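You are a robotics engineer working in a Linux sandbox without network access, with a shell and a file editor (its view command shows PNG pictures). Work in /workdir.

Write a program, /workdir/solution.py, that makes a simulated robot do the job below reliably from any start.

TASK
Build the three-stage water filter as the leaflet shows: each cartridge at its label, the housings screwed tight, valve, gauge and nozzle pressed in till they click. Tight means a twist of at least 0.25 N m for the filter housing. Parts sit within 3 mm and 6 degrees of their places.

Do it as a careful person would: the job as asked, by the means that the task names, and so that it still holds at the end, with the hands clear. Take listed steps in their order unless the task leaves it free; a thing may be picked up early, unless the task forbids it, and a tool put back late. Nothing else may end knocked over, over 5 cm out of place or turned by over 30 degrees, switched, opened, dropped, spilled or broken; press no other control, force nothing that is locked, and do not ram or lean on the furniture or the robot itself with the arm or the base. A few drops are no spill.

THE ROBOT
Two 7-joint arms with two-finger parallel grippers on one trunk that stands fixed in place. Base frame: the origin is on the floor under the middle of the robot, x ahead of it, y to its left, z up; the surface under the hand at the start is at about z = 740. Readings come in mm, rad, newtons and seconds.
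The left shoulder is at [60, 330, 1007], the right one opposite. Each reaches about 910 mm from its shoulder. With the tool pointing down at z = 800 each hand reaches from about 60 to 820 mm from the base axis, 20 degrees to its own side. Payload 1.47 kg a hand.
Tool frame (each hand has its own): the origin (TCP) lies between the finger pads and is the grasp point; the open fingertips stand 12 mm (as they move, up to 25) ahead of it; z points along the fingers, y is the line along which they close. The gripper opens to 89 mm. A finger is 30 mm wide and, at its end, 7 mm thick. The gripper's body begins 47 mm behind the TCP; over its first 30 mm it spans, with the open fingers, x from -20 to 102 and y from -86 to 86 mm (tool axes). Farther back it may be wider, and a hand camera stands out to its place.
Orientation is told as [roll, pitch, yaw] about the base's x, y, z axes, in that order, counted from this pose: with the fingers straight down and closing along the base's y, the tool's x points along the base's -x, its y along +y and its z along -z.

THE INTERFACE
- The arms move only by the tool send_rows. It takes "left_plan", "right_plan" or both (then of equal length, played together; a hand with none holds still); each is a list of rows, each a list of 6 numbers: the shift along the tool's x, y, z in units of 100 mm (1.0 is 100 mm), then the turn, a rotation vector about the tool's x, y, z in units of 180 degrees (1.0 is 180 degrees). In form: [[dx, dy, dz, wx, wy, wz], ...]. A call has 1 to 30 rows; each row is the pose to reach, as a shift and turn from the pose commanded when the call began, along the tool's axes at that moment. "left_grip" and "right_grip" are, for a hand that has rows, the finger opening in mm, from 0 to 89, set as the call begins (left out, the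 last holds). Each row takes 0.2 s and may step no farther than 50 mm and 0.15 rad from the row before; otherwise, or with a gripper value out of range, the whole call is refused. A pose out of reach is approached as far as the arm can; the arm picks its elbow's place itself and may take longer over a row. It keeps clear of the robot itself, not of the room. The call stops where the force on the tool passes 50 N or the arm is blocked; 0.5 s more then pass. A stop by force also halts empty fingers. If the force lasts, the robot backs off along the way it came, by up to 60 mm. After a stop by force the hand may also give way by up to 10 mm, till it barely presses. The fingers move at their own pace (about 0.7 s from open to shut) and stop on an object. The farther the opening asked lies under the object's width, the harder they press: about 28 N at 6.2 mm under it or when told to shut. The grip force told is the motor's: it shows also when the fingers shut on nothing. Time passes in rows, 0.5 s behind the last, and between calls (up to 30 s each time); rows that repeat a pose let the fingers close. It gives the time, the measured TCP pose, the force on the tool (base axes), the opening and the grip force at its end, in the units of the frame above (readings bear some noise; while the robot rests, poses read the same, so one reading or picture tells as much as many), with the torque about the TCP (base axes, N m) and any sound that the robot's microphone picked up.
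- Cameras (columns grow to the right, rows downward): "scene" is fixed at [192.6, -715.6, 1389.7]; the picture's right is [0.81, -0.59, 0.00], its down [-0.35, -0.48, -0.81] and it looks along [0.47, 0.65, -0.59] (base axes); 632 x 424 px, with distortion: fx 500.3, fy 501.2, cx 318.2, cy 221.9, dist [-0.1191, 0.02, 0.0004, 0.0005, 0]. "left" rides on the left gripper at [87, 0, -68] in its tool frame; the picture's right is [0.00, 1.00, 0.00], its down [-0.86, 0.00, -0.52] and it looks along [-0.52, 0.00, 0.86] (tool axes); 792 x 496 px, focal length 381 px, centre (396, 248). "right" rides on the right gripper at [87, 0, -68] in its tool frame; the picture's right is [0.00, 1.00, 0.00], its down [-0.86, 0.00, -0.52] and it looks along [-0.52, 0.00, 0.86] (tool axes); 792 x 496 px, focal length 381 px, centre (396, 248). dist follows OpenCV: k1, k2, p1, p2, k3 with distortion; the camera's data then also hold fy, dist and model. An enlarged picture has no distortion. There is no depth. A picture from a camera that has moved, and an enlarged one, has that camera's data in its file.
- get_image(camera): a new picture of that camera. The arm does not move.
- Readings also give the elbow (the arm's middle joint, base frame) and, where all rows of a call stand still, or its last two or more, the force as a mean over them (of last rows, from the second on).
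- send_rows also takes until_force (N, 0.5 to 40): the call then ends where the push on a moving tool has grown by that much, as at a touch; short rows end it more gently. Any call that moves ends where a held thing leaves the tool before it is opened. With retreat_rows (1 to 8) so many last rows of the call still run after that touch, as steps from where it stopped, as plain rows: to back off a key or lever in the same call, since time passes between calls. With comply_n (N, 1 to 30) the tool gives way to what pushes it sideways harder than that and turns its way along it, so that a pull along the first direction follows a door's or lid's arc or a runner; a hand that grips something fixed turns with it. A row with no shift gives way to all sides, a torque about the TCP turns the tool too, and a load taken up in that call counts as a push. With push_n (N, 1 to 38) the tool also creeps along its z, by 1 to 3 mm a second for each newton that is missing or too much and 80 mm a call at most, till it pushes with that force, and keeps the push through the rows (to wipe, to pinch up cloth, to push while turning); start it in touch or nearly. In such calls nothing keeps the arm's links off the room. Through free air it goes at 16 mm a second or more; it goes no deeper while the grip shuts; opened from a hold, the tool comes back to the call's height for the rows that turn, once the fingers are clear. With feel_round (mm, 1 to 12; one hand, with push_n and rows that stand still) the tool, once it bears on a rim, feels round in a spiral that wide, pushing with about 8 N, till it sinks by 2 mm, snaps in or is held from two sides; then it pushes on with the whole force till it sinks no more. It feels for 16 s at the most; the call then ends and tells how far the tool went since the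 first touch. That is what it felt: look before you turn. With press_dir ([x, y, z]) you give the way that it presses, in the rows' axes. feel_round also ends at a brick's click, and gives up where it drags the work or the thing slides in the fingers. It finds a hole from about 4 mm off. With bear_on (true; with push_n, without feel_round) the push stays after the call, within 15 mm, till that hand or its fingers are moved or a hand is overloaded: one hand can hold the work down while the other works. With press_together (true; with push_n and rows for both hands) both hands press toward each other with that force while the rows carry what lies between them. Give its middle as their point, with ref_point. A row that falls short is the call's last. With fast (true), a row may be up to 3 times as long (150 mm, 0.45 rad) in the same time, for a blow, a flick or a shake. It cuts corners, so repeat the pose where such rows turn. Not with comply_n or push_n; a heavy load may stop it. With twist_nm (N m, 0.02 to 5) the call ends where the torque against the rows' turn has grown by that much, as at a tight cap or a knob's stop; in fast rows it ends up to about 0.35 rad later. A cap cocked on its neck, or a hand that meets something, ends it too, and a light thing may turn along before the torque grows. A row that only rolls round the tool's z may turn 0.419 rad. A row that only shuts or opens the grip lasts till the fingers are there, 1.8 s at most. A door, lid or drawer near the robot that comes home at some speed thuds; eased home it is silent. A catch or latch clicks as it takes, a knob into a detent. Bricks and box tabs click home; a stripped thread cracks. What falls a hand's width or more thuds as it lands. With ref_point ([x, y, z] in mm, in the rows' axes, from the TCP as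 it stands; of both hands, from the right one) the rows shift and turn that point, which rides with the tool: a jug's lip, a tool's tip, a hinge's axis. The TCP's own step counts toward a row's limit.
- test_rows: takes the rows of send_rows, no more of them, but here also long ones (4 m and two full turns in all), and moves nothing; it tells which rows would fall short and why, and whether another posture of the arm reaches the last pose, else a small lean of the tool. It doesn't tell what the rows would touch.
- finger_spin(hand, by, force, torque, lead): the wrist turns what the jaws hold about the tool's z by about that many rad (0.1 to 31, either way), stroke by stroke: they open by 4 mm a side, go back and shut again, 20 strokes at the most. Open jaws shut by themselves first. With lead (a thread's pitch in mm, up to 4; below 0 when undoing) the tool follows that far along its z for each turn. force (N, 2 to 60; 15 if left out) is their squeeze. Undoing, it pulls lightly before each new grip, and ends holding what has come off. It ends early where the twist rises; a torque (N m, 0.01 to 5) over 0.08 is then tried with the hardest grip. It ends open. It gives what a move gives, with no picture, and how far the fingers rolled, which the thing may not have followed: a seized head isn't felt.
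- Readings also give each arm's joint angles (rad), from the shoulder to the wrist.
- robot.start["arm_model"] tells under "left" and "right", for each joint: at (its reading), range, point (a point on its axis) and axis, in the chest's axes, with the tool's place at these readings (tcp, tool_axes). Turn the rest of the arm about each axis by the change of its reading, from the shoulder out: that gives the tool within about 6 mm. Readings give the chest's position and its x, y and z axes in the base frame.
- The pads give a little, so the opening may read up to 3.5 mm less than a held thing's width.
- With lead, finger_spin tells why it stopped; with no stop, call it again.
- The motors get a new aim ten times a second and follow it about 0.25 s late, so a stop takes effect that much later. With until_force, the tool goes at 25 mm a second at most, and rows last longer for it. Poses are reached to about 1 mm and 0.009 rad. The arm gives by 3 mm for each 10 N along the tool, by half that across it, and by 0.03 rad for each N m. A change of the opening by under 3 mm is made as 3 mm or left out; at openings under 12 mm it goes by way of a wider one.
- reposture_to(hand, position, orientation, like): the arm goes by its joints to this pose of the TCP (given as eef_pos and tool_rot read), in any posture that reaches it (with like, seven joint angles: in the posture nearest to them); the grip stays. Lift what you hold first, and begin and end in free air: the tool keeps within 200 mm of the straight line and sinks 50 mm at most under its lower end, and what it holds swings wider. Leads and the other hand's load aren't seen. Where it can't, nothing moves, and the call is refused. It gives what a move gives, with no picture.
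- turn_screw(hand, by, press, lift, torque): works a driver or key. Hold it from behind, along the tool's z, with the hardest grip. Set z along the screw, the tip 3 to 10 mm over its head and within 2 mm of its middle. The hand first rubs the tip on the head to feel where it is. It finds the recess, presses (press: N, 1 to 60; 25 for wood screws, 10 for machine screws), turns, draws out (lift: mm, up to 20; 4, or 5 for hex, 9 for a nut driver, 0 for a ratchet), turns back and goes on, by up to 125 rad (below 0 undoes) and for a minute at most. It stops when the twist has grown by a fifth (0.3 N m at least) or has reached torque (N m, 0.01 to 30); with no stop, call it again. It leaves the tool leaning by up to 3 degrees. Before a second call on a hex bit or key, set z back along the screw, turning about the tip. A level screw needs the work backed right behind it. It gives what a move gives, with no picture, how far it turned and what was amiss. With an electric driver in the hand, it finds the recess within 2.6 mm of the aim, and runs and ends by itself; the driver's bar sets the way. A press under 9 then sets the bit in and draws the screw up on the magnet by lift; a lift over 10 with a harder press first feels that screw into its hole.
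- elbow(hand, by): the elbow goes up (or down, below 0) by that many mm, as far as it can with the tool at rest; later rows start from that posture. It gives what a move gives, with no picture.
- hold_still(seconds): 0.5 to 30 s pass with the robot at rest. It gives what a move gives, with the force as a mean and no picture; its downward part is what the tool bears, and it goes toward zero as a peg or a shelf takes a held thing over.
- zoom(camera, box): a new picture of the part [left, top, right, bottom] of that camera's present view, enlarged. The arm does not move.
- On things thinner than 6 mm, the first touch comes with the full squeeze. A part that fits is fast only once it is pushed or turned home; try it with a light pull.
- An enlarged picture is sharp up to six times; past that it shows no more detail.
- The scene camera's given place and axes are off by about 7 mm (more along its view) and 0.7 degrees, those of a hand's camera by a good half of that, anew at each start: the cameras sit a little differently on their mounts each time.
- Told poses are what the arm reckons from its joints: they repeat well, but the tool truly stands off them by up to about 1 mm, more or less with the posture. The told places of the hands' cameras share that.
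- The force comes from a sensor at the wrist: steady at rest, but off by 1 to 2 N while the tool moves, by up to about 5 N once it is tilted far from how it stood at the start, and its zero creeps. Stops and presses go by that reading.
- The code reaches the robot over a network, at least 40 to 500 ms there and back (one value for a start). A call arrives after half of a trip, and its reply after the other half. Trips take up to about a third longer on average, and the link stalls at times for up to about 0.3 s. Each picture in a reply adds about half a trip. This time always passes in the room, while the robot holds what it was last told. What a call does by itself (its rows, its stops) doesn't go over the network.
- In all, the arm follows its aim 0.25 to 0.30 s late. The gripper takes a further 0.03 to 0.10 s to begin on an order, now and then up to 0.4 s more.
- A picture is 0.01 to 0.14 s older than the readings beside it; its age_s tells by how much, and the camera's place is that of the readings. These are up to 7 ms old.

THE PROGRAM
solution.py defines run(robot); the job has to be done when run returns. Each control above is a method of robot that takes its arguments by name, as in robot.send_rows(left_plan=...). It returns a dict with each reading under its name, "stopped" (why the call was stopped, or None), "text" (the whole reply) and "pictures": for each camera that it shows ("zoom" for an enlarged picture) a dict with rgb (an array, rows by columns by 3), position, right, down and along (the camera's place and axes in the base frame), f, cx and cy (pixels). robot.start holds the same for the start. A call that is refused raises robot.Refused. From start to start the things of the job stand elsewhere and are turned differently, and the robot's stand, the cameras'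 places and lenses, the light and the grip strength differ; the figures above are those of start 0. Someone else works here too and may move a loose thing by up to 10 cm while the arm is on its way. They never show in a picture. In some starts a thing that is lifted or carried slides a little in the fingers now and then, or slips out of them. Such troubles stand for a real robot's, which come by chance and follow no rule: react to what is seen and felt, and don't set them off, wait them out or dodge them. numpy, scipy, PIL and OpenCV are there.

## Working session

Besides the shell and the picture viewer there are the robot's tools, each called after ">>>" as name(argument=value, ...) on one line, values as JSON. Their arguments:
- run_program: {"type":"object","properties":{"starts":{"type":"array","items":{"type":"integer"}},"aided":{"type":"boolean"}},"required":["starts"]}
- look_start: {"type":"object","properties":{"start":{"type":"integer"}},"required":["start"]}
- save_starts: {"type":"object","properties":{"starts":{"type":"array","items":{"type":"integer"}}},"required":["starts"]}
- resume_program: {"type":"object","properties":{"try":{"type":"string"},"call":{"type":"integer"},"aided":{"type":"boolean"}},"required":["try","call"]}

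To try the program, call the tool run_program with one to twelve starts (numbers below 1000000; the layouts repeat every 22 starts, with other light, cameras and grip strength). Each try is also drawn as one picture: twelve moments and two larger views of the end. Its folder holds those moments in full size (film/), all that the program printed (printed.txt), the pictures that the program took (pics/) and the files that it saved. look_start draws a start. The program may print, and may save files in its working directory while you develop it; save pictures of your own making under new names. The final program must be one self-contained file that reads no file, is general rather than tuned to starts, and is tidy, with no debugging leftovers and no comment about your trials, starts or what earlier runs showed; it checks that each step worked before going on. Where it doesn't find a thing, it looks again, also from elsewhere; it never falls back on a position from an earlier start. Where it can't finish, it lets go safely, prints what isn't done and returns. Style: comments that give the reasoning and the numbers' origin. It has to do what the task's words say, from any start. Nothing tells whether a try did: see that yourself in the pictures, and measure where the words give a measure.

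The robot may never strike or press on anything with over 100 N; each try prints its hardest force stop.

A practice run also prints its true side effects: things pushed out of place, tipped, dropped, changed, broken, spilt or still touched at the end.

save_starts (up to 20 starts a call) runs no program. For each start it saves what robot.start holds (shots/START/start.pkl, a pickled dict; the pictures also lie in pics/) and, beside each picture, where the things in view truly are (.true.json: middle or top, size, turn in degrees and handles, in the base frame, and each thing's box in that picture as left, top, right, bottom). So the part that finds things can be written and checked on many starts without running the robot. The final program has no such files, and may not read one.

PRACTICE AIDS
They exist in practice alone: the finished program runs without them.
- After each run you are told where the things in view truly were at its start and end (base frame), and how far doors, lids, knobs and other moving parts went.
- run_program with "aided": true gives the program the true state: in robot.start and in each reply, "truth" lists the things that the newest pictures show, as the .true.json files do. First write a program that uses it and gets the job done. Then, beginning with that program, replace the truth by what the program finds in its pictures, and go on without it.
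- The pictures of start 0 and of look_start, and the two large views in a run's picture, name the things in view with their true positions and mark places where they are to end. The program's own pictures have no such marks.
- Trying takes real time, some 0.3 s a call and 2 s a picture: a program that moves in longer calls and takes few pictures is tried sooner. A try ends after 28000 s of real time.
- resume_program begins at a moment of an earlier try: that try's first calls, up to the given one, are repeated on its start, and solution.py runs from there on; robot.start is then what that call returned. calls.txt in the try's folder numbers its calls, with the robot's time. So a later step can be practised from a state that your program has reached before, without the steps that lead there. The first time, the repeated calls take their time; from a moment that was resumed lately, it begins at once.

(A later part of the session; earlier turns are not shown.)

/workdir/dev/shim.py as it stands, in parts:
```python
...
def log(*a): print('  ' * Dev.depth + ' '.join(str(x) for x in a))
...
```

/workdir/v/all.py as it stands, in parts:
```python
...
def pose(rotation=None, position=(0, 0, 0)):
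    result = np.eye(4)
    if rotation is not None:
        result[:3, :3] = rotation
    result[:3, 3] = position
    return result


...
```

```bash
cd /workdir; cat > dev/lg.sh <<'EOF'
#!/bin/bash
# lg.sh run from to : compact log between call numbers
awk -v a=$2 -v b=$3 '{ if (match($0,/# [0-9]+ /)) n=substr($0,RSTART+2,RLENGTH-3)+0; if (n>=a && n<=b) print }' /workdir/runs/$1*/log.txt | sed -E "s/stopped in row [0-9]+ \((left|right) hand\): the force on the tool changed.*/TOUCH/; s/; the commanded pose.*//; s/'until_force'/u/; s/'(left|right)_grip'/g/; s/ +/ /g; s/ Tz -?0\.0[0-4]? / /" | grep -v -E "${4:-repo|pictures_from}" | cut -c1-260
EOF
chmod +x dev/lg.sh; dev/lg.sh 034 290 345; echo ...; dev/lg.sh 034 530 570
```

```text
 # 290 626s L send 30 {u: 3.5} [639.3 58.5 884.3] F [ 0.6 -0.5 -0.5] w 36.8 
 # 291 633s L send 30 {u: 3.5} [640. 58.5 850.7] F [ 0.4 -0.6 0.2] w 36.8 TOUCH
 # 292 634s L send 2 {u: 3.5} [640.2 58.4 850.7] F [-0.7 -0.2 3. ] w 36.8 
 # 293 635s L send 1 [640.2 58.4 850.7] F [-0.6 0. 2.9] w 36.8 
 # 294 636s L send 1 {g: 51.8} [639.3 58.9 848.5] F [ 0.3 -0.5 -0.2] w 52.1 
 # 295 638s L send 7 [639.1 58.6 919. ] F [ 0.2 -0.6 -0.4] w 52.1 
 # 296 picture 54 left insert
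 > see_in_place sediment cartridge sediment cartridge
 < see_in_place merit 0.37 err [-0.6 -0. 0. ] tilt 0/0 yaw -90/-136.0
== 7 carbon cartridge call 296 t 638 cpu 71
> take carbon cartridge
 > come_to carbon cartridge
 # 297 641s L send 1 {g: 51.98} [639.2 58.5 918.8] F [ 0.3 -0.4 -0.3] w 52.1 
 # 301 651s L send 2 [807.5 197.8 875.9] F [ 0.4 -1.4 -0.2] Tz 0.11 w 52.1 
 # 302 picture 55 left come_to
 gone? leaflet False moved 3.2 err [ 0.1 -3.2 -1.5] tilt 0/0 yaw -89/-89.0
 < come_to left lean 30/30 cost 0.2 w 38 o 52 back 0/0 err [ 1. -0.2 0. ] tilt 0/0 yaw -0/-28.0
 # 303 658s L send 28 {u: 5} [807.1 197.9 805.4] F [ 0.6 -1.5 -0.3] Tz 0.1 w 52.1 
 # 304 660s L send 1 {g: 0.0} [807.1 198. 805.9] F [ 0.6 -1.4 -0.1] Tz 0.1 w 38.1 
 # 305 663s L send 10 {u: 14} [807.3 198.7 835.9] F [ 0.6 -1.4 -0.9] Tz 0.08 w 38.1 
> insert carbon cartridge
 # 306 665s L send 5 [807.2 198.1 936.7] F [ 0.8 -1.7 -0.5] Tz 0.1 w 0.0 stopped in row 5 (left hand): the held thing left the tool
Trying again, as the carbon cartridge left the fingers.
> recover
 # 307 667s L send 1 {g: 14.0} [807.2 198.1 936.6] F [ 0.7 -1.5 -0.3] Tz 0.1 w 14.0 
 # 310 676s L send 1 {g: 89.0} [732.1 333.3 946.8] F [ 0.5 -2.7 -0.2] Tz 0.17 w 88.9 
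 > take_stock
 gone? leaflet False moved 1.8 err [-0.5 -1.5 -1.5] tilt 0/0 yaw -89/-89.0
 gone? seal holder False moved 2.1 
 gone? pressure gauge False moved 2.5 err [ 0.8 -1.4 0. ] tilt 0/0 yaw -0/-117.0
 < take_stock missing []
> take carbon cartridge
 > come_to carbon cartridge
 # 319 696s L send 1 {g: 51.98} [724.4 245.6 980.5] F [-0.3 0.1 -0.1] w 51.4 
 # 321 699s L send 2 [809.9 198.7 876.7] F [ 0.3 -1.7 -0.3] Tz 0.13 w 51.4 
 # 322 picture 60 left come_to
 gone? leaflet False moved 2.4 err [ 0.4 -3.7 -1.5] tilt 0/0 yaw -89/-89.0
 < come_to left lean 30/30 cost 0.2 w 38 o 52 back 0/0 err [ 1.3 -0.1 0. ] tilt 0/0 yaw -0/-4.0
 # 323 701s L send 1 [809.9 198.8 876.1] F [ 0.7 -1.5 -0.5] Tz 0.1 w 51.4 
 # 324 707s L send 28 {u: 5} [810.2 198.2 805.3] F [ 0.6 -1.4 -0.7] Tz 0.09 w 51.4 
 # 325 709s L send 1 {g: 0.0} [810.2 198.2 805.6] F [ 0.6 -1.5 -0.6] Tz 0.1 w 0.0 
Trying again, as the fingers did not close on the carbon cartridge.
> recover
 # 326 710s L send 1 {g: 14.0} [810.2 198.2 805.6] F [ 0.7 -1.5 -0.5] Tz 0.09 w 14.0 
 # 327 712s L send 4 [810.2 198.7 896.1] F [ 0.8 -1.4 -0.3] Tz 0.09 w 14.0 
 # 330 721s L send 1 {g: 89.0} [731. 335. 946.7] F [ 0.4 -2.7 -0.2] Tz 0.19 w 88.9 
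 > take_stock
 gone? leaflet False moved 2.4 err [-0.4 -1.5 -1.5] tilt 0/0 yaw -89/-89.0
 gone? carbon cartridge True moved 0.0 err [45.3 78.9 0. ] tilt 0/0 yaw -0/-2.0
 < take_stock missing []
> take carbon cartridge
 > come_to carbon cartridge
 # 339 738s L send 1 {g: 51.96} [723.3 247.9 980.5] F [-0.3 0.1 -0.1] w 51.4 
 # 341 743s L send 1 [767.9 118.5 877.2] F [ 0.1 -0.8 -0.3] w 51.4 
 # 342 picture 65 left come_to
 < come_to left lean 15/15 cost 0.1 w 38 o 52 back 0/0 err [ 0.4 -0.3 0. ] tilt 0/0 yaw 0/-2.0
 # 343 750s L send 28 {u: 5} [768. 118.5 806.5] F [-0.1 -0.4 -0.2] w 51.4 
 # 344 751s L send 1 {g: 0.0} [768.1 118.4 806.9] F [ 0. -0.6 -0.1] w 36.8 
 # 345 754s L send 10 {u: 14} [767.5 118.4 837.5] F [ 0.1 -0.7 -0.8] w 36.8 
> insert carbon cartridge
...
 # 530 1366s L send 1 {g: 41.2} [628.4 151.4 829.1] F [-1.6 -0.1 0.5] Tz 0.14 w 41.3 
 # 531 1369s L send 7 [628.1 151.7 899.6] F [-1.2 -0.1 0.6] Tz 0.11 w 41.3 
 # 532 picture 89 left insert
 > see_in_place inlet valve inlet valve
 < see_in_place merit 0.13 err [ 0.8 -0.5 -2.5] tilt 0/2 yaw -68/32.0
> turn_and_press inlet valve
 # 533 1371s L send 1 {g: 26.0} [628.2 151.6 899.4] F [-1.3 -0.2 0.8] Tz 0.12 w 26.2 
 # 535 1377s L send 18 {u: 5} [612.9 138.2 862.5] F [-0.1 -0.2 0.2] w 26.2 
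 # 536 1379s L send 1 {g: 0.0} [612.7 138.3 862.8] F [-1.2 0.1 1.1] w 11.9 
 # 537 1382s L send 13 [612.1 138. 862.8] F [-0.2 -0.2 0.6] w 11.9 
 # 538 1384s L send 13 [612.7 138.1 863.5] F [0.9 1.2 2. ] w 11.9 ['left hand out of reach, approached as far as the arm can: row 8 (row 8: joint 7 at its end (1 is at the shoulder); short by 0.0 mm and 0.087 rad)']
 # 539 1386s L send 13 [612.7 138.2 863.5] F [1. 1. 2.6] w 11.9 ['left hand out of reach, approached as far as the arm can: row 1 (row 1: joint 7 at its end (1 is at the shoulder); short by 0.0 mm and 0.105 rad)']
 > press
 # 540 1387s L send 1 [612.8 138.2 863.2] F [0. 0.8 4.1] w 11.9 
 # 541 1388s L send 1 [612.8 138.2 862.7] F [-0.5 0.8 6.4] w 11.9 
 # 542 1389s L send 1 [612.9 138.1 862.3] F [-0.8 0.9 8.1] w 11.9 
 # 543 1390s L send 1 [613.3 138.1 861.8] F [-0.9 1. 9.5] w 11.9 
 # 544 1391s L send 1 [613.1 138.2 861.5] F [-0.5 0. 10.5] w 11.9 
 # 545 1392s L send 1 [613. 138.2 861.4] F [-0.7 -0.2 12.2] w 11.9 
 # 546 1393s L send 1 [613.8 138.3 857.5] F [-0.2 0.6 8.8] w 11.9 
 # 547 1394s L send 1 [613.5 138.3 857.5] F [ 0.1 0.7 11. ] w 11.9 
 # 548 1395s L send 1 [613.6 138.4 857.5] F [-0.8 -0.1 12.7] w 11.9 
 # 549 1396s L send 1 [613.6 138.3 857.4] F [-0.5 0.5 15.5] w 11.9 
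 # 550 1397s L send 1 [613.8 138.2 857.4] F [-0.4 0.7 16.6] w 11.9 
 # 551 1398s L send 1 [614.1 138. 857.2] F [-1. 0.7 19.4] w 11.9 
 # 552 1400s L send 1 [614.1 138.2 857.1] F [-0.1 0.2 20.6] w 11.9 
 # 553 1401s L send 1 [614.4 137.6 856.8] F [-2.1 0.5 23.6] Tz 0.05 w 11.9 
 # 554 1402s L send 1 [614.3 137.7 856.8] F [-1.4 0.2 25.1] Tz 0.05 w 11.9 
 # 555 1403s L send 1 [614.4 137.8 856.7] F [-1.7 0.2 26.3] Tz 0.05 w 11.9 
 # 556 1404s L send 1 [614.6 137.8 856.5] F [-2.4 0.1 29. ] Tz 0.06 w 11.9 
 # 557 1405s L send 1 [614.8 137.9 856.4] F [-3.1 0.1 30.9] Tz 0.05 w 11.9 
 # 558 1406s L send 1 [614.9 137.9 856.3] F [-3.7 0.2 32.3] Tz 0.05 w 11.9 
 # 559 1407s L send 1 [614.9 138.2 856.3] F [-4.6 0.2 35.2] Tz 0.06 w 11.9 
 # 560 1408s L send 1 [614.9 138.2 856.3] F [-3.8 1.2 36.4] Tz 0.06 w 11.9 
 # 561 1409s L send 1 [615. 138.2 856.2] F [-4.9 1.1 39.4] Tz 0.07 w 11.9 
 # 562 1410s L send 1 [615. 138.2 856.2] F [-5.5 1. 41. ] Tz 0.06 w 11.9 
 # 563 1411s L send 1 [615.2 138.2 856.1] F [-6.1 1.5 43.7] Tz 0.07 w 11.9 
 # 564 1412s L send 1 [615.2 138.2 856.1] F [-6.9 1.5 45.1] Tz 0.07 w 11.9 
 # 565 1414s L send 1 [615.2 138.4 856. ] F [-5.8 1. 47.7] Tz 0.05 w 11.9 
 # 566 1414s L send 1 [615.2 138.5 855.9] F [-5.7 1.2 47.7] Tz 0.05 w 11.9 
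 # 567 1416s L send 1 [615.1 138.3 856.1] F [-6.3 0.7 4.1] Tz 0.07 w 11.9 stopped in row 1 (left hand): the force on the tool passed its limit at 50 N (the readings are from after the stop)
Trying again, as stopped in row 1 (left hand): the force on the tool passed its limit at 50 N (the readings are from after the stop)
> recover
 # 568 1417s L send 1 {g: 25.9} [614.8 138.1 856.2] F [-0.1 -0.1 0.1] w 25.5 ['stops so far: 1, the hardest at 50 N']
```

```bash
cd /workdir && ls && wc -l src/* dev/* && cat src/p1_geom.py src/p2_*.py
```

```text
data
dev
pics
runs
shots
solution.py
src
start0
v
   221 src/p1_geom.py
   218 src/p2_models.py
    85 src/p3_kin.py
   334 src/p4_vision.py
   130 src/p5_arm.py
   288 src/p6_plan.py
   689 src/p7_job.py
    76 dev/ba.py
     6 dev/build.py
    45 dev/e1.py
    36 dev/e2.py
    40 dev/e3.py
    32 dev/e4.py
    21 dev/e5.py
    16 dev/e6.py
    32 dev/e7.py
    33 dev/kin0.py
     3 dev/lg.sh
    30 dev/lib.py
    24 dev/lib0.py
    31 dev/p0.pkl
    36 dev/p1.pkl
    21 dev/pv.py
    38 dev/ringlib.py
    10 dev/sheet.py
   107 dev/shim.py
     6 dev/show.py
    21 dev/t1.py
    28 dev/t10.py
     6 dev/t11.py
     7 dev/t2.py
    10 dev/t3.py
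     9 dev/t4.py
     9 dev/t5.py
    26 dev/t6.py
    23 dev/t7.py
    21 dev/t8.py
     5 dev/t9.py
    16 dev/tab.py
    40 dev/xlib.py
  2829 total
import collections
import functools
import heapq
import itertools
import math
import re

import cv2
import numpy as np
from scipy.ndimage import grey_dilation
from scipy.spatial.transform import Rotation

# ---------------------------------------------------------------------------
# Poses. A pose is a 4 x 4 matrix; lengths are in mm, angles in rad.
# ---------------------------------------------------------------------------

UP = np.array([0.0, 0.0, 1.0])
rad = math.radians


def pose(rotation=None, position=(0, 0, 0)):
    result = np.eye(4)
    if rotation is not None:
        result[:3, :3] = rotation
    result[:3, 3] = position
    return result


def shift(x=0.0, y=0.0, z=0.0):
    return pose(None, (x, y, z))


def turn(x=0.0, y=0.0, z=0.0):
    """The pose that turns by the rotation vector (x, y, z)."""
    return pose(Rotation.from_rotvec((x, y, z)).as_matrix())


def inverse(p):
    return pose(p[:3, :3].T, -p[:3, :3].T @ p[:3, 3])


def apply(p, points):
    return np.asarray(points) @ p[:3, :3].T + p[:3, 3]


def unit(v):
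    return v / np.maximum(np.linalg.norm(v, axis=-1, keepdims=True), 1e-9)


def rotation_vector(p):
    return Rotation.from_matrix(p[:3, :3]).as_rotvec()


def wrap(angle):
    return (angle + math.pi) % (2 * math.pi) - math.pi


def yaw_of(p):
    return math.atan2(p[1, 0], p[0, 0])


def tilt_of(p):
    """How far the z axis of a pose leans from the vertical."""
    return math.acos(np.clip(p[2, 2], -1, 1))


def along(origin, z_axis):
    """Some pose whose z axis is the given one."""
    z = unit(np.asarray(z_axis, float))
    x = unit(np.cross((0, 1, 0) if abs(z[1]) < 0.9 else (1, 0, 0), z))
    return pose(np.column_stack([x, np.cross(z, x), z]), origin)


# ---------------------------------------------------------------------------
# Solids. Each can tell its edges as seen from a point, which lines of sight it
# blocks, and how far points are from it. The same models thus serve for finding
# things in pictures and for keeping the arms off them.
# ---------------------------------------------------------------------------

NO_EDGE = np.zeros((0, 3)), np.zeros((0, 3))
SKIN = 0.2  # solids shrink by this for sight tests, or they would hide their own edges


def slab(start, direction, low, high):
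    """The stretch of start + t * direction that lies between low and high."""
    direction = np.where(np.abs(direction) < 1e-9, 1e-9, direction)
    a, b = (low - start) / direction, (high - start) / direction
    return np.minimum(a, b), np.maximum(a, b)


def line_points(a, b, step):
    count = max(1, int(np.linalg.norm(b - a) / step))
    share = (np.arange(count)[:, None] + 0.5) / count
    return a + share * (b - a), np.tile(unit(b - a), (count, 1))


class Rod:
    """A cylinder or cone from a to b, maybe with a bore. Smooth joints show no rims."""

    def __init__(self, a, b, radius, end_radius=None, bore=0.0, colour=None, clear=False, rims=True):
        a, b = (np.array((0, 0, e) if np.isscalar(e) else e, float) for e in (a, b))
        self.frame = along(a, b - a)
        self.back = inverse(self.frame)
        self.length = np.linalg.norm(b - a)
        self.radii = (radius, radius if end_radius is None else end_radius)
        self.bore, self.colour, self.clear, self.rims = bore, colour, clear, rims
        self.middle = (a + b) / 2

    def edges(self, eye, step):
        eye = apply(self.back, eye)
        pieces = [NO_EDGE]
        for z, outer in zip((0, self.length), self.radii) if self.rims else ():
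            for r in (outer, self.bore) if self.bore else (outer,):
                angles = np.linspace(0, 2 * math.pi, max(8, int(2 * math.pi * r / step)), False)
                c, s = np.cos(angles), np.sin(angles)
                pieces.append((np.column_stack([r * c, r * s, z + 0 * c]),
                               np.column_stack([-s, c, 0 * c])))
        # The two flanks lie where the lines of sight just touch the mantle.
        r0, r1 = self.radii
        touch = (r0 + (r1 - r0) * eye[2] / self.length) / max(math.hypot(*eye[:2]), 1e-6)
        if abs(touch) < 1:
            for side in (-1, 1):
                angle = math.atan2(eye[1], eye[0]) + side * math.acos(touch)
                out = np.array([math.cos(angle), math.sin(angle), 0])
                pieces.append(line_points(r0 * out, r1 * out + self.length * UP, step))
        points, tangents = (np.vstack(p) for p in zip(*pieces))
        return apply(self.frame, points), tangents @ self.frame[:3, :3].T

    def skin(self, step):
        """Points spread over the mantle and both ends."""
        outer = max(self.radii)
        rings = [(np.interp(z, (0, self.length), self.radii), z) for z in spread(0, self.length, step)]
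        rings += [(r, z) for r in spread(self.bore, outer, step) for z in (0, self.length)]
        return apply(self.frame, [(r * math.cos(a), r * math.sin(a), z) for r, z in rings
                                  for a in spread(0, 2 * math.pi, step / r)])

    def hides(self, points, eye):
        start = apply(self.back, points)
        ray = apply(self.back, eye) - start
        a = np.maximum((ray[:, :2] ** 2).sum(1), 1e-9)
        nearest = -(start[:, :2] * ray[:, :2]).sum(1) / a
        miss = (start[:, :2] ** 2).sum(1) - a * nearest ** 2

        def within(radius):
            half = np.sqrt(np.maximum(radius ** 2 - miss, 0) / a)
            return nearest - half, nearest + half

        enter, leave = slab(start[:, 2], ray[:, 2], SKIN, self.length - SKIN)
        first, last = within(min(self.radii) - SKIN)
        enter, leave = np.maximum(np.maximum(enter, first), 0), np.minimum(np.minimum(leave, last), 1)
        hidden = enter < leave
        if self.bore:
            first, last = within(self.bore + SKIN)
            hidden &= (enter < first) | (leave > last)
        return hidden

    def distance(self, points):
        local = apply(self.back, points)
        radial = np.hypot(local[..., 0], local[..., 1]) - max(self.radii)
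        axial = np.abs(local[..., 2] - self.length / 2) - self.length / 2
        return (np.hypot(np.maximum(radial, 0), np.maximum(axial, 0))
                + np.minimum(np.maximum(radial, axial), 0))


class Block:
    """A box between two corners, given in the axes of `frame`."""

    def __init__(self, low, high, colour=None, frame=np.eye(4)):
        low, high = np.array(low, float), np.array(high, float)
        self.frame = frame @ shift(*(low + high) / 2)
        self.back = inverse(self.frame)
        self.half = np.abs(high - low) / 2
        self.colour, self.clear = colour, False
        self.middle = self.frame[:3, 3]

    def edges(self, eye, step):
        pieces = []
        for axis, sign_a, sign_b in itertools.product(range(3), (-1, 1), (-1, 1)):
            if self.half[axis] > 1:
                pieces.append(line_points(*(np.roll((end, sign_a, sign_b), axis) * self.half
                                            for end in (-1, 1)), step))
        points, tangents = (np.vstack(p) for p in zip(*pieces))
        return apply(self.frame, points), tangents @ self.frame[:3, :3].T

    def skin(self, step):
        points = []
        for axis in range(3):
            lines = [(-h, h) if i == axis else spread(-h, h, step) for i, h in enumerate(self.half)]
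            points += itertools.product(*lines)
        return apply(self.frame, points)

    def hides(self, points, eye):
        start = apply(self.back, points)
        enter, leave = slab(start, apply(self.back, eye) - start, SKIN - self.half, self.half - SKIN)
        return (np.maximum(enter.max(1), 0) < np.minimum(leave.min(1), 1)) & (self.half.min() > SKIN)

    def distance(self, points):
        excess = np.abs(apply(self.back, points)) - self.half
        return np.linalg.norm(np.maximum(excess, 0), axis=-1) + np.minimum(excess.max(-1), 0)


def spread(low, high, step):
    """The middles of equal cells, about `step` wide, between low and high."""
    count = max(1, round((high - low) / step))
    return low + (np.arange(count) + 0.5) * (high - low) / count


def hidden_by(solids, points, eye):
    hidden = np.zeros(len(points), bool)
    for solid in solids:
        if not solid.clear:
            hidden |= solid.hides(points, eye)
    return hidden


def visible_edges(solids, eye, step):
    """Points on the edges that are seen from `eye`, and their directions."""
    points, tangents = (np.vstack(p) for p in zip(*(s.edges(eye, step) for s in solids)))
    seen = ~hidden_by(solids, points, eye)
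    return points[seen], tangents[seen]


# ---------------------------------------------------------------------------
# The things of the job, with sizes measured in calibrated pictures. A part's z
# axis points up once it is fitted, and its origin is then its lowest point.
# ---------------------------------------------------------------------------

TABLE = 740.0


class Kind:
    """The shape of a thing, and the ways in which it can rest on a level top.

    `telling` are the colours by which it is looked for. A rest is a pose on the plane
    z = 0 and the turn about the vertical after which it looks the same (0: any turn).
    `holds` are the heights on its axis at which it may be gripped, the best first.
    `spots` name the points at which a colour shows that is not that of a whole solid.
    """

    def __init__(self, name, solids, telling, rests, holds=(), **spots):
        self.name, self.solids, self.telling, self.rests, self.holds = name, solids, telling, rests, holds
        self.spots = spots
        self.reversible = any(period == math.pi for _, period in rests)  # both ends are alike
        self.one_sided = any(period and rest[2, 2] > 0.9 for rest, period in rests)  # its turn about its axis shows
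        self.fine = np.vstack([s.skin(2 if holds else 4) for s in solids])  # to judge grips by
        self.middle = (self.fine.min(0) + self.fine.max(0)) / 2
        self.radius = np.linalg.norm(self.fine - self.middle, axis=1).max() + 2
        skins = [s.skin(np.clip(self.radius / 12, 2.5, 10)) for s in solids]
        self.skin = np.vstack(skins)
        self.colours = np.concatenate([[s.colour or ""] * len(p) for s, p in zip(solids, skins)])

    def propped(self):
        """Rough poses in which a fallen part may lean on other things, or lie on top of them."""
        if self.radius > 60:
            return []
        flat = self.fine[:, 2].max() < 10
        tilts = (20, 45, 70) if flat else (30, 55, 72) if self.reversible else (55, 72, 108, 125)
        leaning = [turn(y=rad(tilt)) @ turn(z=roll) for tilt in tilts for roll in ((1.6, -1.6) if self.one_sided else (0,))]
        level = [rest for rest, _ in self.rests[:2]]
        poses = [(where, 0) for where in leaning] + [(where, height) for where in level for height in (22, 30, 44)]
        poses += [(where, 30) for where in leaning if flat or abs(where[2, 2]) < 0.4]
        return [shift(*-apply(where, self.middle)[:2], height - apply(where, self.fine)[:, 2].min()) @ where for where, height in poses]

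    def marks(self, where):
        """For each telling colour, some of the points at which it shows."""
        return {colour: apply(where, points) for colour, points in self.own_marks(*np.round(4 * where[2, :3])).items()}

    @functools.lru_cache(None)
    def own_marks(self, *up):
        """Only faces that look upward count, as the others lie in shade. "Busy" stands for sharp
        contrasts, which show all over a small thing."""
        above, below = (np.min([s.distance(self.skin + lift * unit(np.array(up))) for s in self.solids if not s.clear], 0)
                        for lift in (1.5, -1.5))
        lit = (above > 0.7) & (below < -0.7)
        marks = {colour: self.skin if colour == "busy" else self.skin[lit & (self.colours == colour)]
                 for colour in self.telling}
        return {colour: np.random.default_rng(0).permutation(points)[:40]
                for colour, points in {**marks, **self.spots}.items() if len(points) > 5}


class Thing:
    """One thing of some kind, where it is believed to be."""

    def __init__(self, kind, where):
        self.kind, self.pose = kind, where
        self.fitted = False

    @property
    def middle(self):
        return apply(self.pose, self.kind.middle)

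    @property
    def skin(self):
        return apply(self.pose, self.kind.skin)

    def hides(self, points, eye):
        rays = unit(points - eye)
        if not (np.linalg.norm(np.cross(rays, self.middle - eye), axis=1) < self.kind.radius).any():
            return np.zeros(len(points), bool)
        back = inverse(self.pose)
        return hidden_by(self.kind.solids, apply(back, points), apply(back, eye))

    def distance(self, points):
        local = apply(inverse(self.pose), points)
        return np.min([s.distance(local) for s in self.kind.solids], axis=0)


def standing(period=0.0, height=0.0):
    return shift(z=height), period


def lying(radius, centre, roll=0.0, period=2 * math.pi):
    """On its side; at roll 0 the thing's x axis points down."""
    return shift(z=radius) @ turn(y=math.pi / 2) @ turn(z=roll) @ shift(z=-centre), period


def peg(x, y, low, high, radius, **options):
    return Rod((x, y, low), (x, y, high), radius, **options)


# The manifold's x axis runs from IN to OUT, and its labels lie toward -y.
DECK, BOSS_TOP, PORT_TOP = 30.0, 44.0, 46.0
BOSSES = (-88.0, 0.0, 88.0)
VALVE_PORT, GAUGE_PORT, NOZZLE_PORT = (-168.0, -28.0), (-168.0, 32.0), (168.0, 0.0)
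LABELS = [Block((x - 33, -54, DECK), (x + 33, -36, DECK)) for x in BOSSES]
MANIFOLD = Kind(
    "manifold",
    [Block((-198, -59, 0), (198, 59, DECK), "blue"), *LABELS,
     *(peg(x, 0, DECK, BOSS_TOP, 21.7, bore=6.8, colour="blue") for x in BOSSES),
     *(peg(x, y, DECK, PORT_TOP, 11, bore=bore, colour="white")
       for (x, y), bore in ((VALVE_PORT, 5.2), (GAUGE_PORT, 4.2), (NOZZLE_PORT, 6.2))),
     *(Block((end * 198, -14, 0), (end * 222, 14, 3)) for end in (-1, 1))],
    ("blue", "white"), [standing(2 * math.pi)])

# The leaflet leans back by 30 degrees over its foot plate. It is told by its six blue drawings.
BOARD = shift(y=-93, z=4) @ turn(x=rad(60))
DRAWINGS = [(-131, 42), (0, 59), (134, 64), (-127, 199), (0, 170), (140, 170)]
LEAFLET = Kind(
    "leaflet", [Block((-210, 0, -3), (210, 300, 0), frame=BOARD), Block((-210, -93, 0), (210, 96, 4))],
    (), [standing(2 * math.pi)],
    blue=apply(BOARD, [(x + dx, y, 0) for x, y in DRAWINGS for dx in (-35, 0, 35)]))

# The holder and the two blocks lie along their z axes, so that they are gripped like rods.
POSTS, POST_TOP, PEG_TOP, PEG_RADIUS = (-90.0, 0.0, 90.0), 18.0, 21.0, 21.0
HOLDER = Kind(
    "seal holder",
    [Block((-125, -30, 0), (125, 30, 6), "wood"),
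     *(peg(x, 0, 6, POST_TOP, 25.5, colour="wood") for x in POSTS),
     *(peg(x, 0, POST_TOP, PEG_TOP, PEG_RADIUS, colour="wood") for x in POSTS)],
    ("wood",), [standing(math.pi)])
TUBE_BLOCK = Kind(
    "tube block", [Block((-15, -24, -74), (15, 24, 74), "wood")],
    ("wood",), [lying(15, 0, period=math.pi)], holds=(0, -25, 25, -55, 55))
FITTING_BLOCK = Kind(
    "fitting block", [Block((-11, -24, -89), (11, 24, 89), "wood")],
    ("wood",), [lying(11, 0, period=math.pi)], holds=(0, -30, 30, -55, 55, -75, 75))

RING_BORE, RING_RADIUS, RING_HEIGHT = 23.1, 28.0, 4.0
RING = Kind("seal ring", [Rod(0, RING_HEIGHT, RING_RADIUS, bore=RING_BORE, colour="red")],
            ("red",), [standing(height=POST_TOP), standing(), standing(height=DECK)])
TUBE = Kind("core tube", [Rod(0, 88, 6.5, bore=5, colour="dark")],
            ("busy", "dark"), [lying(6.5, 44, period=math.pi)], holds=(78, 64, 44))
CARTRIDGES = {
    colour: Kind(name, [Rod(0, 72, 19, bore=7.3, colour=colour)],
                 (colour, "busy") if colour == "dark" else (colour,), [standing(), lying(19, 36, period=math.pi)], holds=(58, 46, 34))
    for colour, name in (("white", "sediment cartridge"), ("dark", "carbon cartridge"),
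                         ("orange", "resin cartridge"))}
HOUSING = Kind(
    "filter housing",
    [Rod(0, 14, 27, bore=22.7, colour="blue"), Rod(14, 87, 25.7, clear=True, rims=False),
     Rod(87, 94, 25.7, 21, clear=True, rims=False)],
    ("blue",), [lying(27, 47), standing(), (shift(z=94) @ turn(x=math.pi), 0.0)], holds=(62, 48, 74, 34))

# The fittings' stems go 14 mm into a port or into the block, whose holes end 8 mm over the table.
STEM, IN_BLOCK = 14.0, 8.0
VALVE = Kind(
    "inlet valve",
    [Rod(0, STEM, 5, colour="white"), Rod(STEM, 54, 9.5, colour="white"), Rod(54, 64, 6),
     Rod((9, 0, 34), (12.7, 0, 34), 5), Block((12.7, -3.5, 21), (16.9, 3.5, 47), "red")],
    ("white", "red"),
    [*(lying(9.5, 34, rad(roll)) for roll in (72, -72, 130, -130, 180)), standing(2 * math.pi, IN_BLOCK)],
    holds=(38, 46, 30, 20))
GAUGE = Kind(
    "pressure gauge",
    [Rod(0, STEM, 3.9), Rod(STEM, 26, 7, colour="brass"), Rod(26, 43, 19, colour="dark"), Rod(43, 44, 17.3, colour="white")],
    ("dark", "white", "brass", "busy"),
    [standing(), standing(height=IN_BLOCK), lying(19, 35), (shift(z=44) @ turn(x=math.pi), 0.0)],
    holds=(42, 36))
SPOUT = [(0, 0, 48), (0, 0, 68), (3.3, 0, 74), (10, 0, 77), (19, 0, 77), (24.5, 0, 74.5), (26, 0, 70), (26, 0, 64.5)]
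NOZZLE = Kind(
    "outlet nozzle",
    [Rod(0, STEM, 6), Rod(STEM, 48, 9.5),
     *(Rod(a, b, 4, rims=False) for a, b in zip(SPOUT, SPOUT[1:]))],
    (),
    [lying(9.5, 34, rad(78)), lying(9.5, 34, rad(-78)), standing(2 * math.pi, IN_BLOCK)],
    holds=(33, 40, 26, 18), gleam=[(0, 0, z) for z in range(3, 68, 5)] + SPOUT[1:] * 2)

# The places that hold parts ready: for a kind, what holds it, and its poses in that thing's frame.
SEATS = {TUBE: (TUBE_BLOCK, [shift(9, 0, z) @ turn(y=-math.pi / 2) for z in (-50, 0, 50)])}


# ---------------------------------------------------------------------------
# The hand, in the tool frame. Each finger rides on a 55 mm parallel link, so its
# tip moves ahead as it closes.
# ---------------------------------------------------------------------------

WIDEST = 89.0
PAD = 15.0  # half the width of a finger
CAMERA = shift(86.5, 0, -67.7) @ turn(y=-rad(31.2))  # z is its line of sight


def link_angle(opening):
    return math.asin((35.5 - (WIDEST - opening) / 2) / 55)


def fingertip(opening):
    """How far the fingertips stand ahead of the TCP."""
    return 55 * math.cos(link_angle(opening)) - 30


@functools.lru_cache(None)
def fingers(opening):
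    tip, swing = fingertip(opening), link_angle(WIDEST) - link_angle(opening)
    elbow = np.array([35, -91]) + np.array([46, 17]) * math.cos(swing) + np.array([-17, 46]) * math.sin(swing)
    solids = []
    for side in (-1, 1):
        pad, joint = side * opening / 2, (0, side * elbow[0], elbow[1])
        knuckle, link = (pad + side * 11, tip - 46), (0, pad + side * 26, tip - 61)
        solids += [Block((-PAD - 1, pad, tip - 44), (PAD + 1, pad + side * 7, tip)),
                   Block((-12, pad + side * 7, tip - 40), (12, pad + side * 13, tip - 11)),
                   Rod((-14, *knuckle), (14, *knuckle), 8), Rod((0, *knuckle), link, 9),
                   Rod(link, joint, 7), Rod(joint, (0, side * 35, -91), 7)]
    return solids


PALM = [Block((-25, -52, -95), (25, 52, -48)), Block((-36, -50, -150), (36, 50, -95)),
        Block((-58, -15, -125), (-33, 15, -86)), Rod(-270, -150, 42),
        Rod((35, 0, -128), (85, 0, -95), 8), Block((-14, -14, -26), (14, 14, 0), frame=CAMERA)]
```

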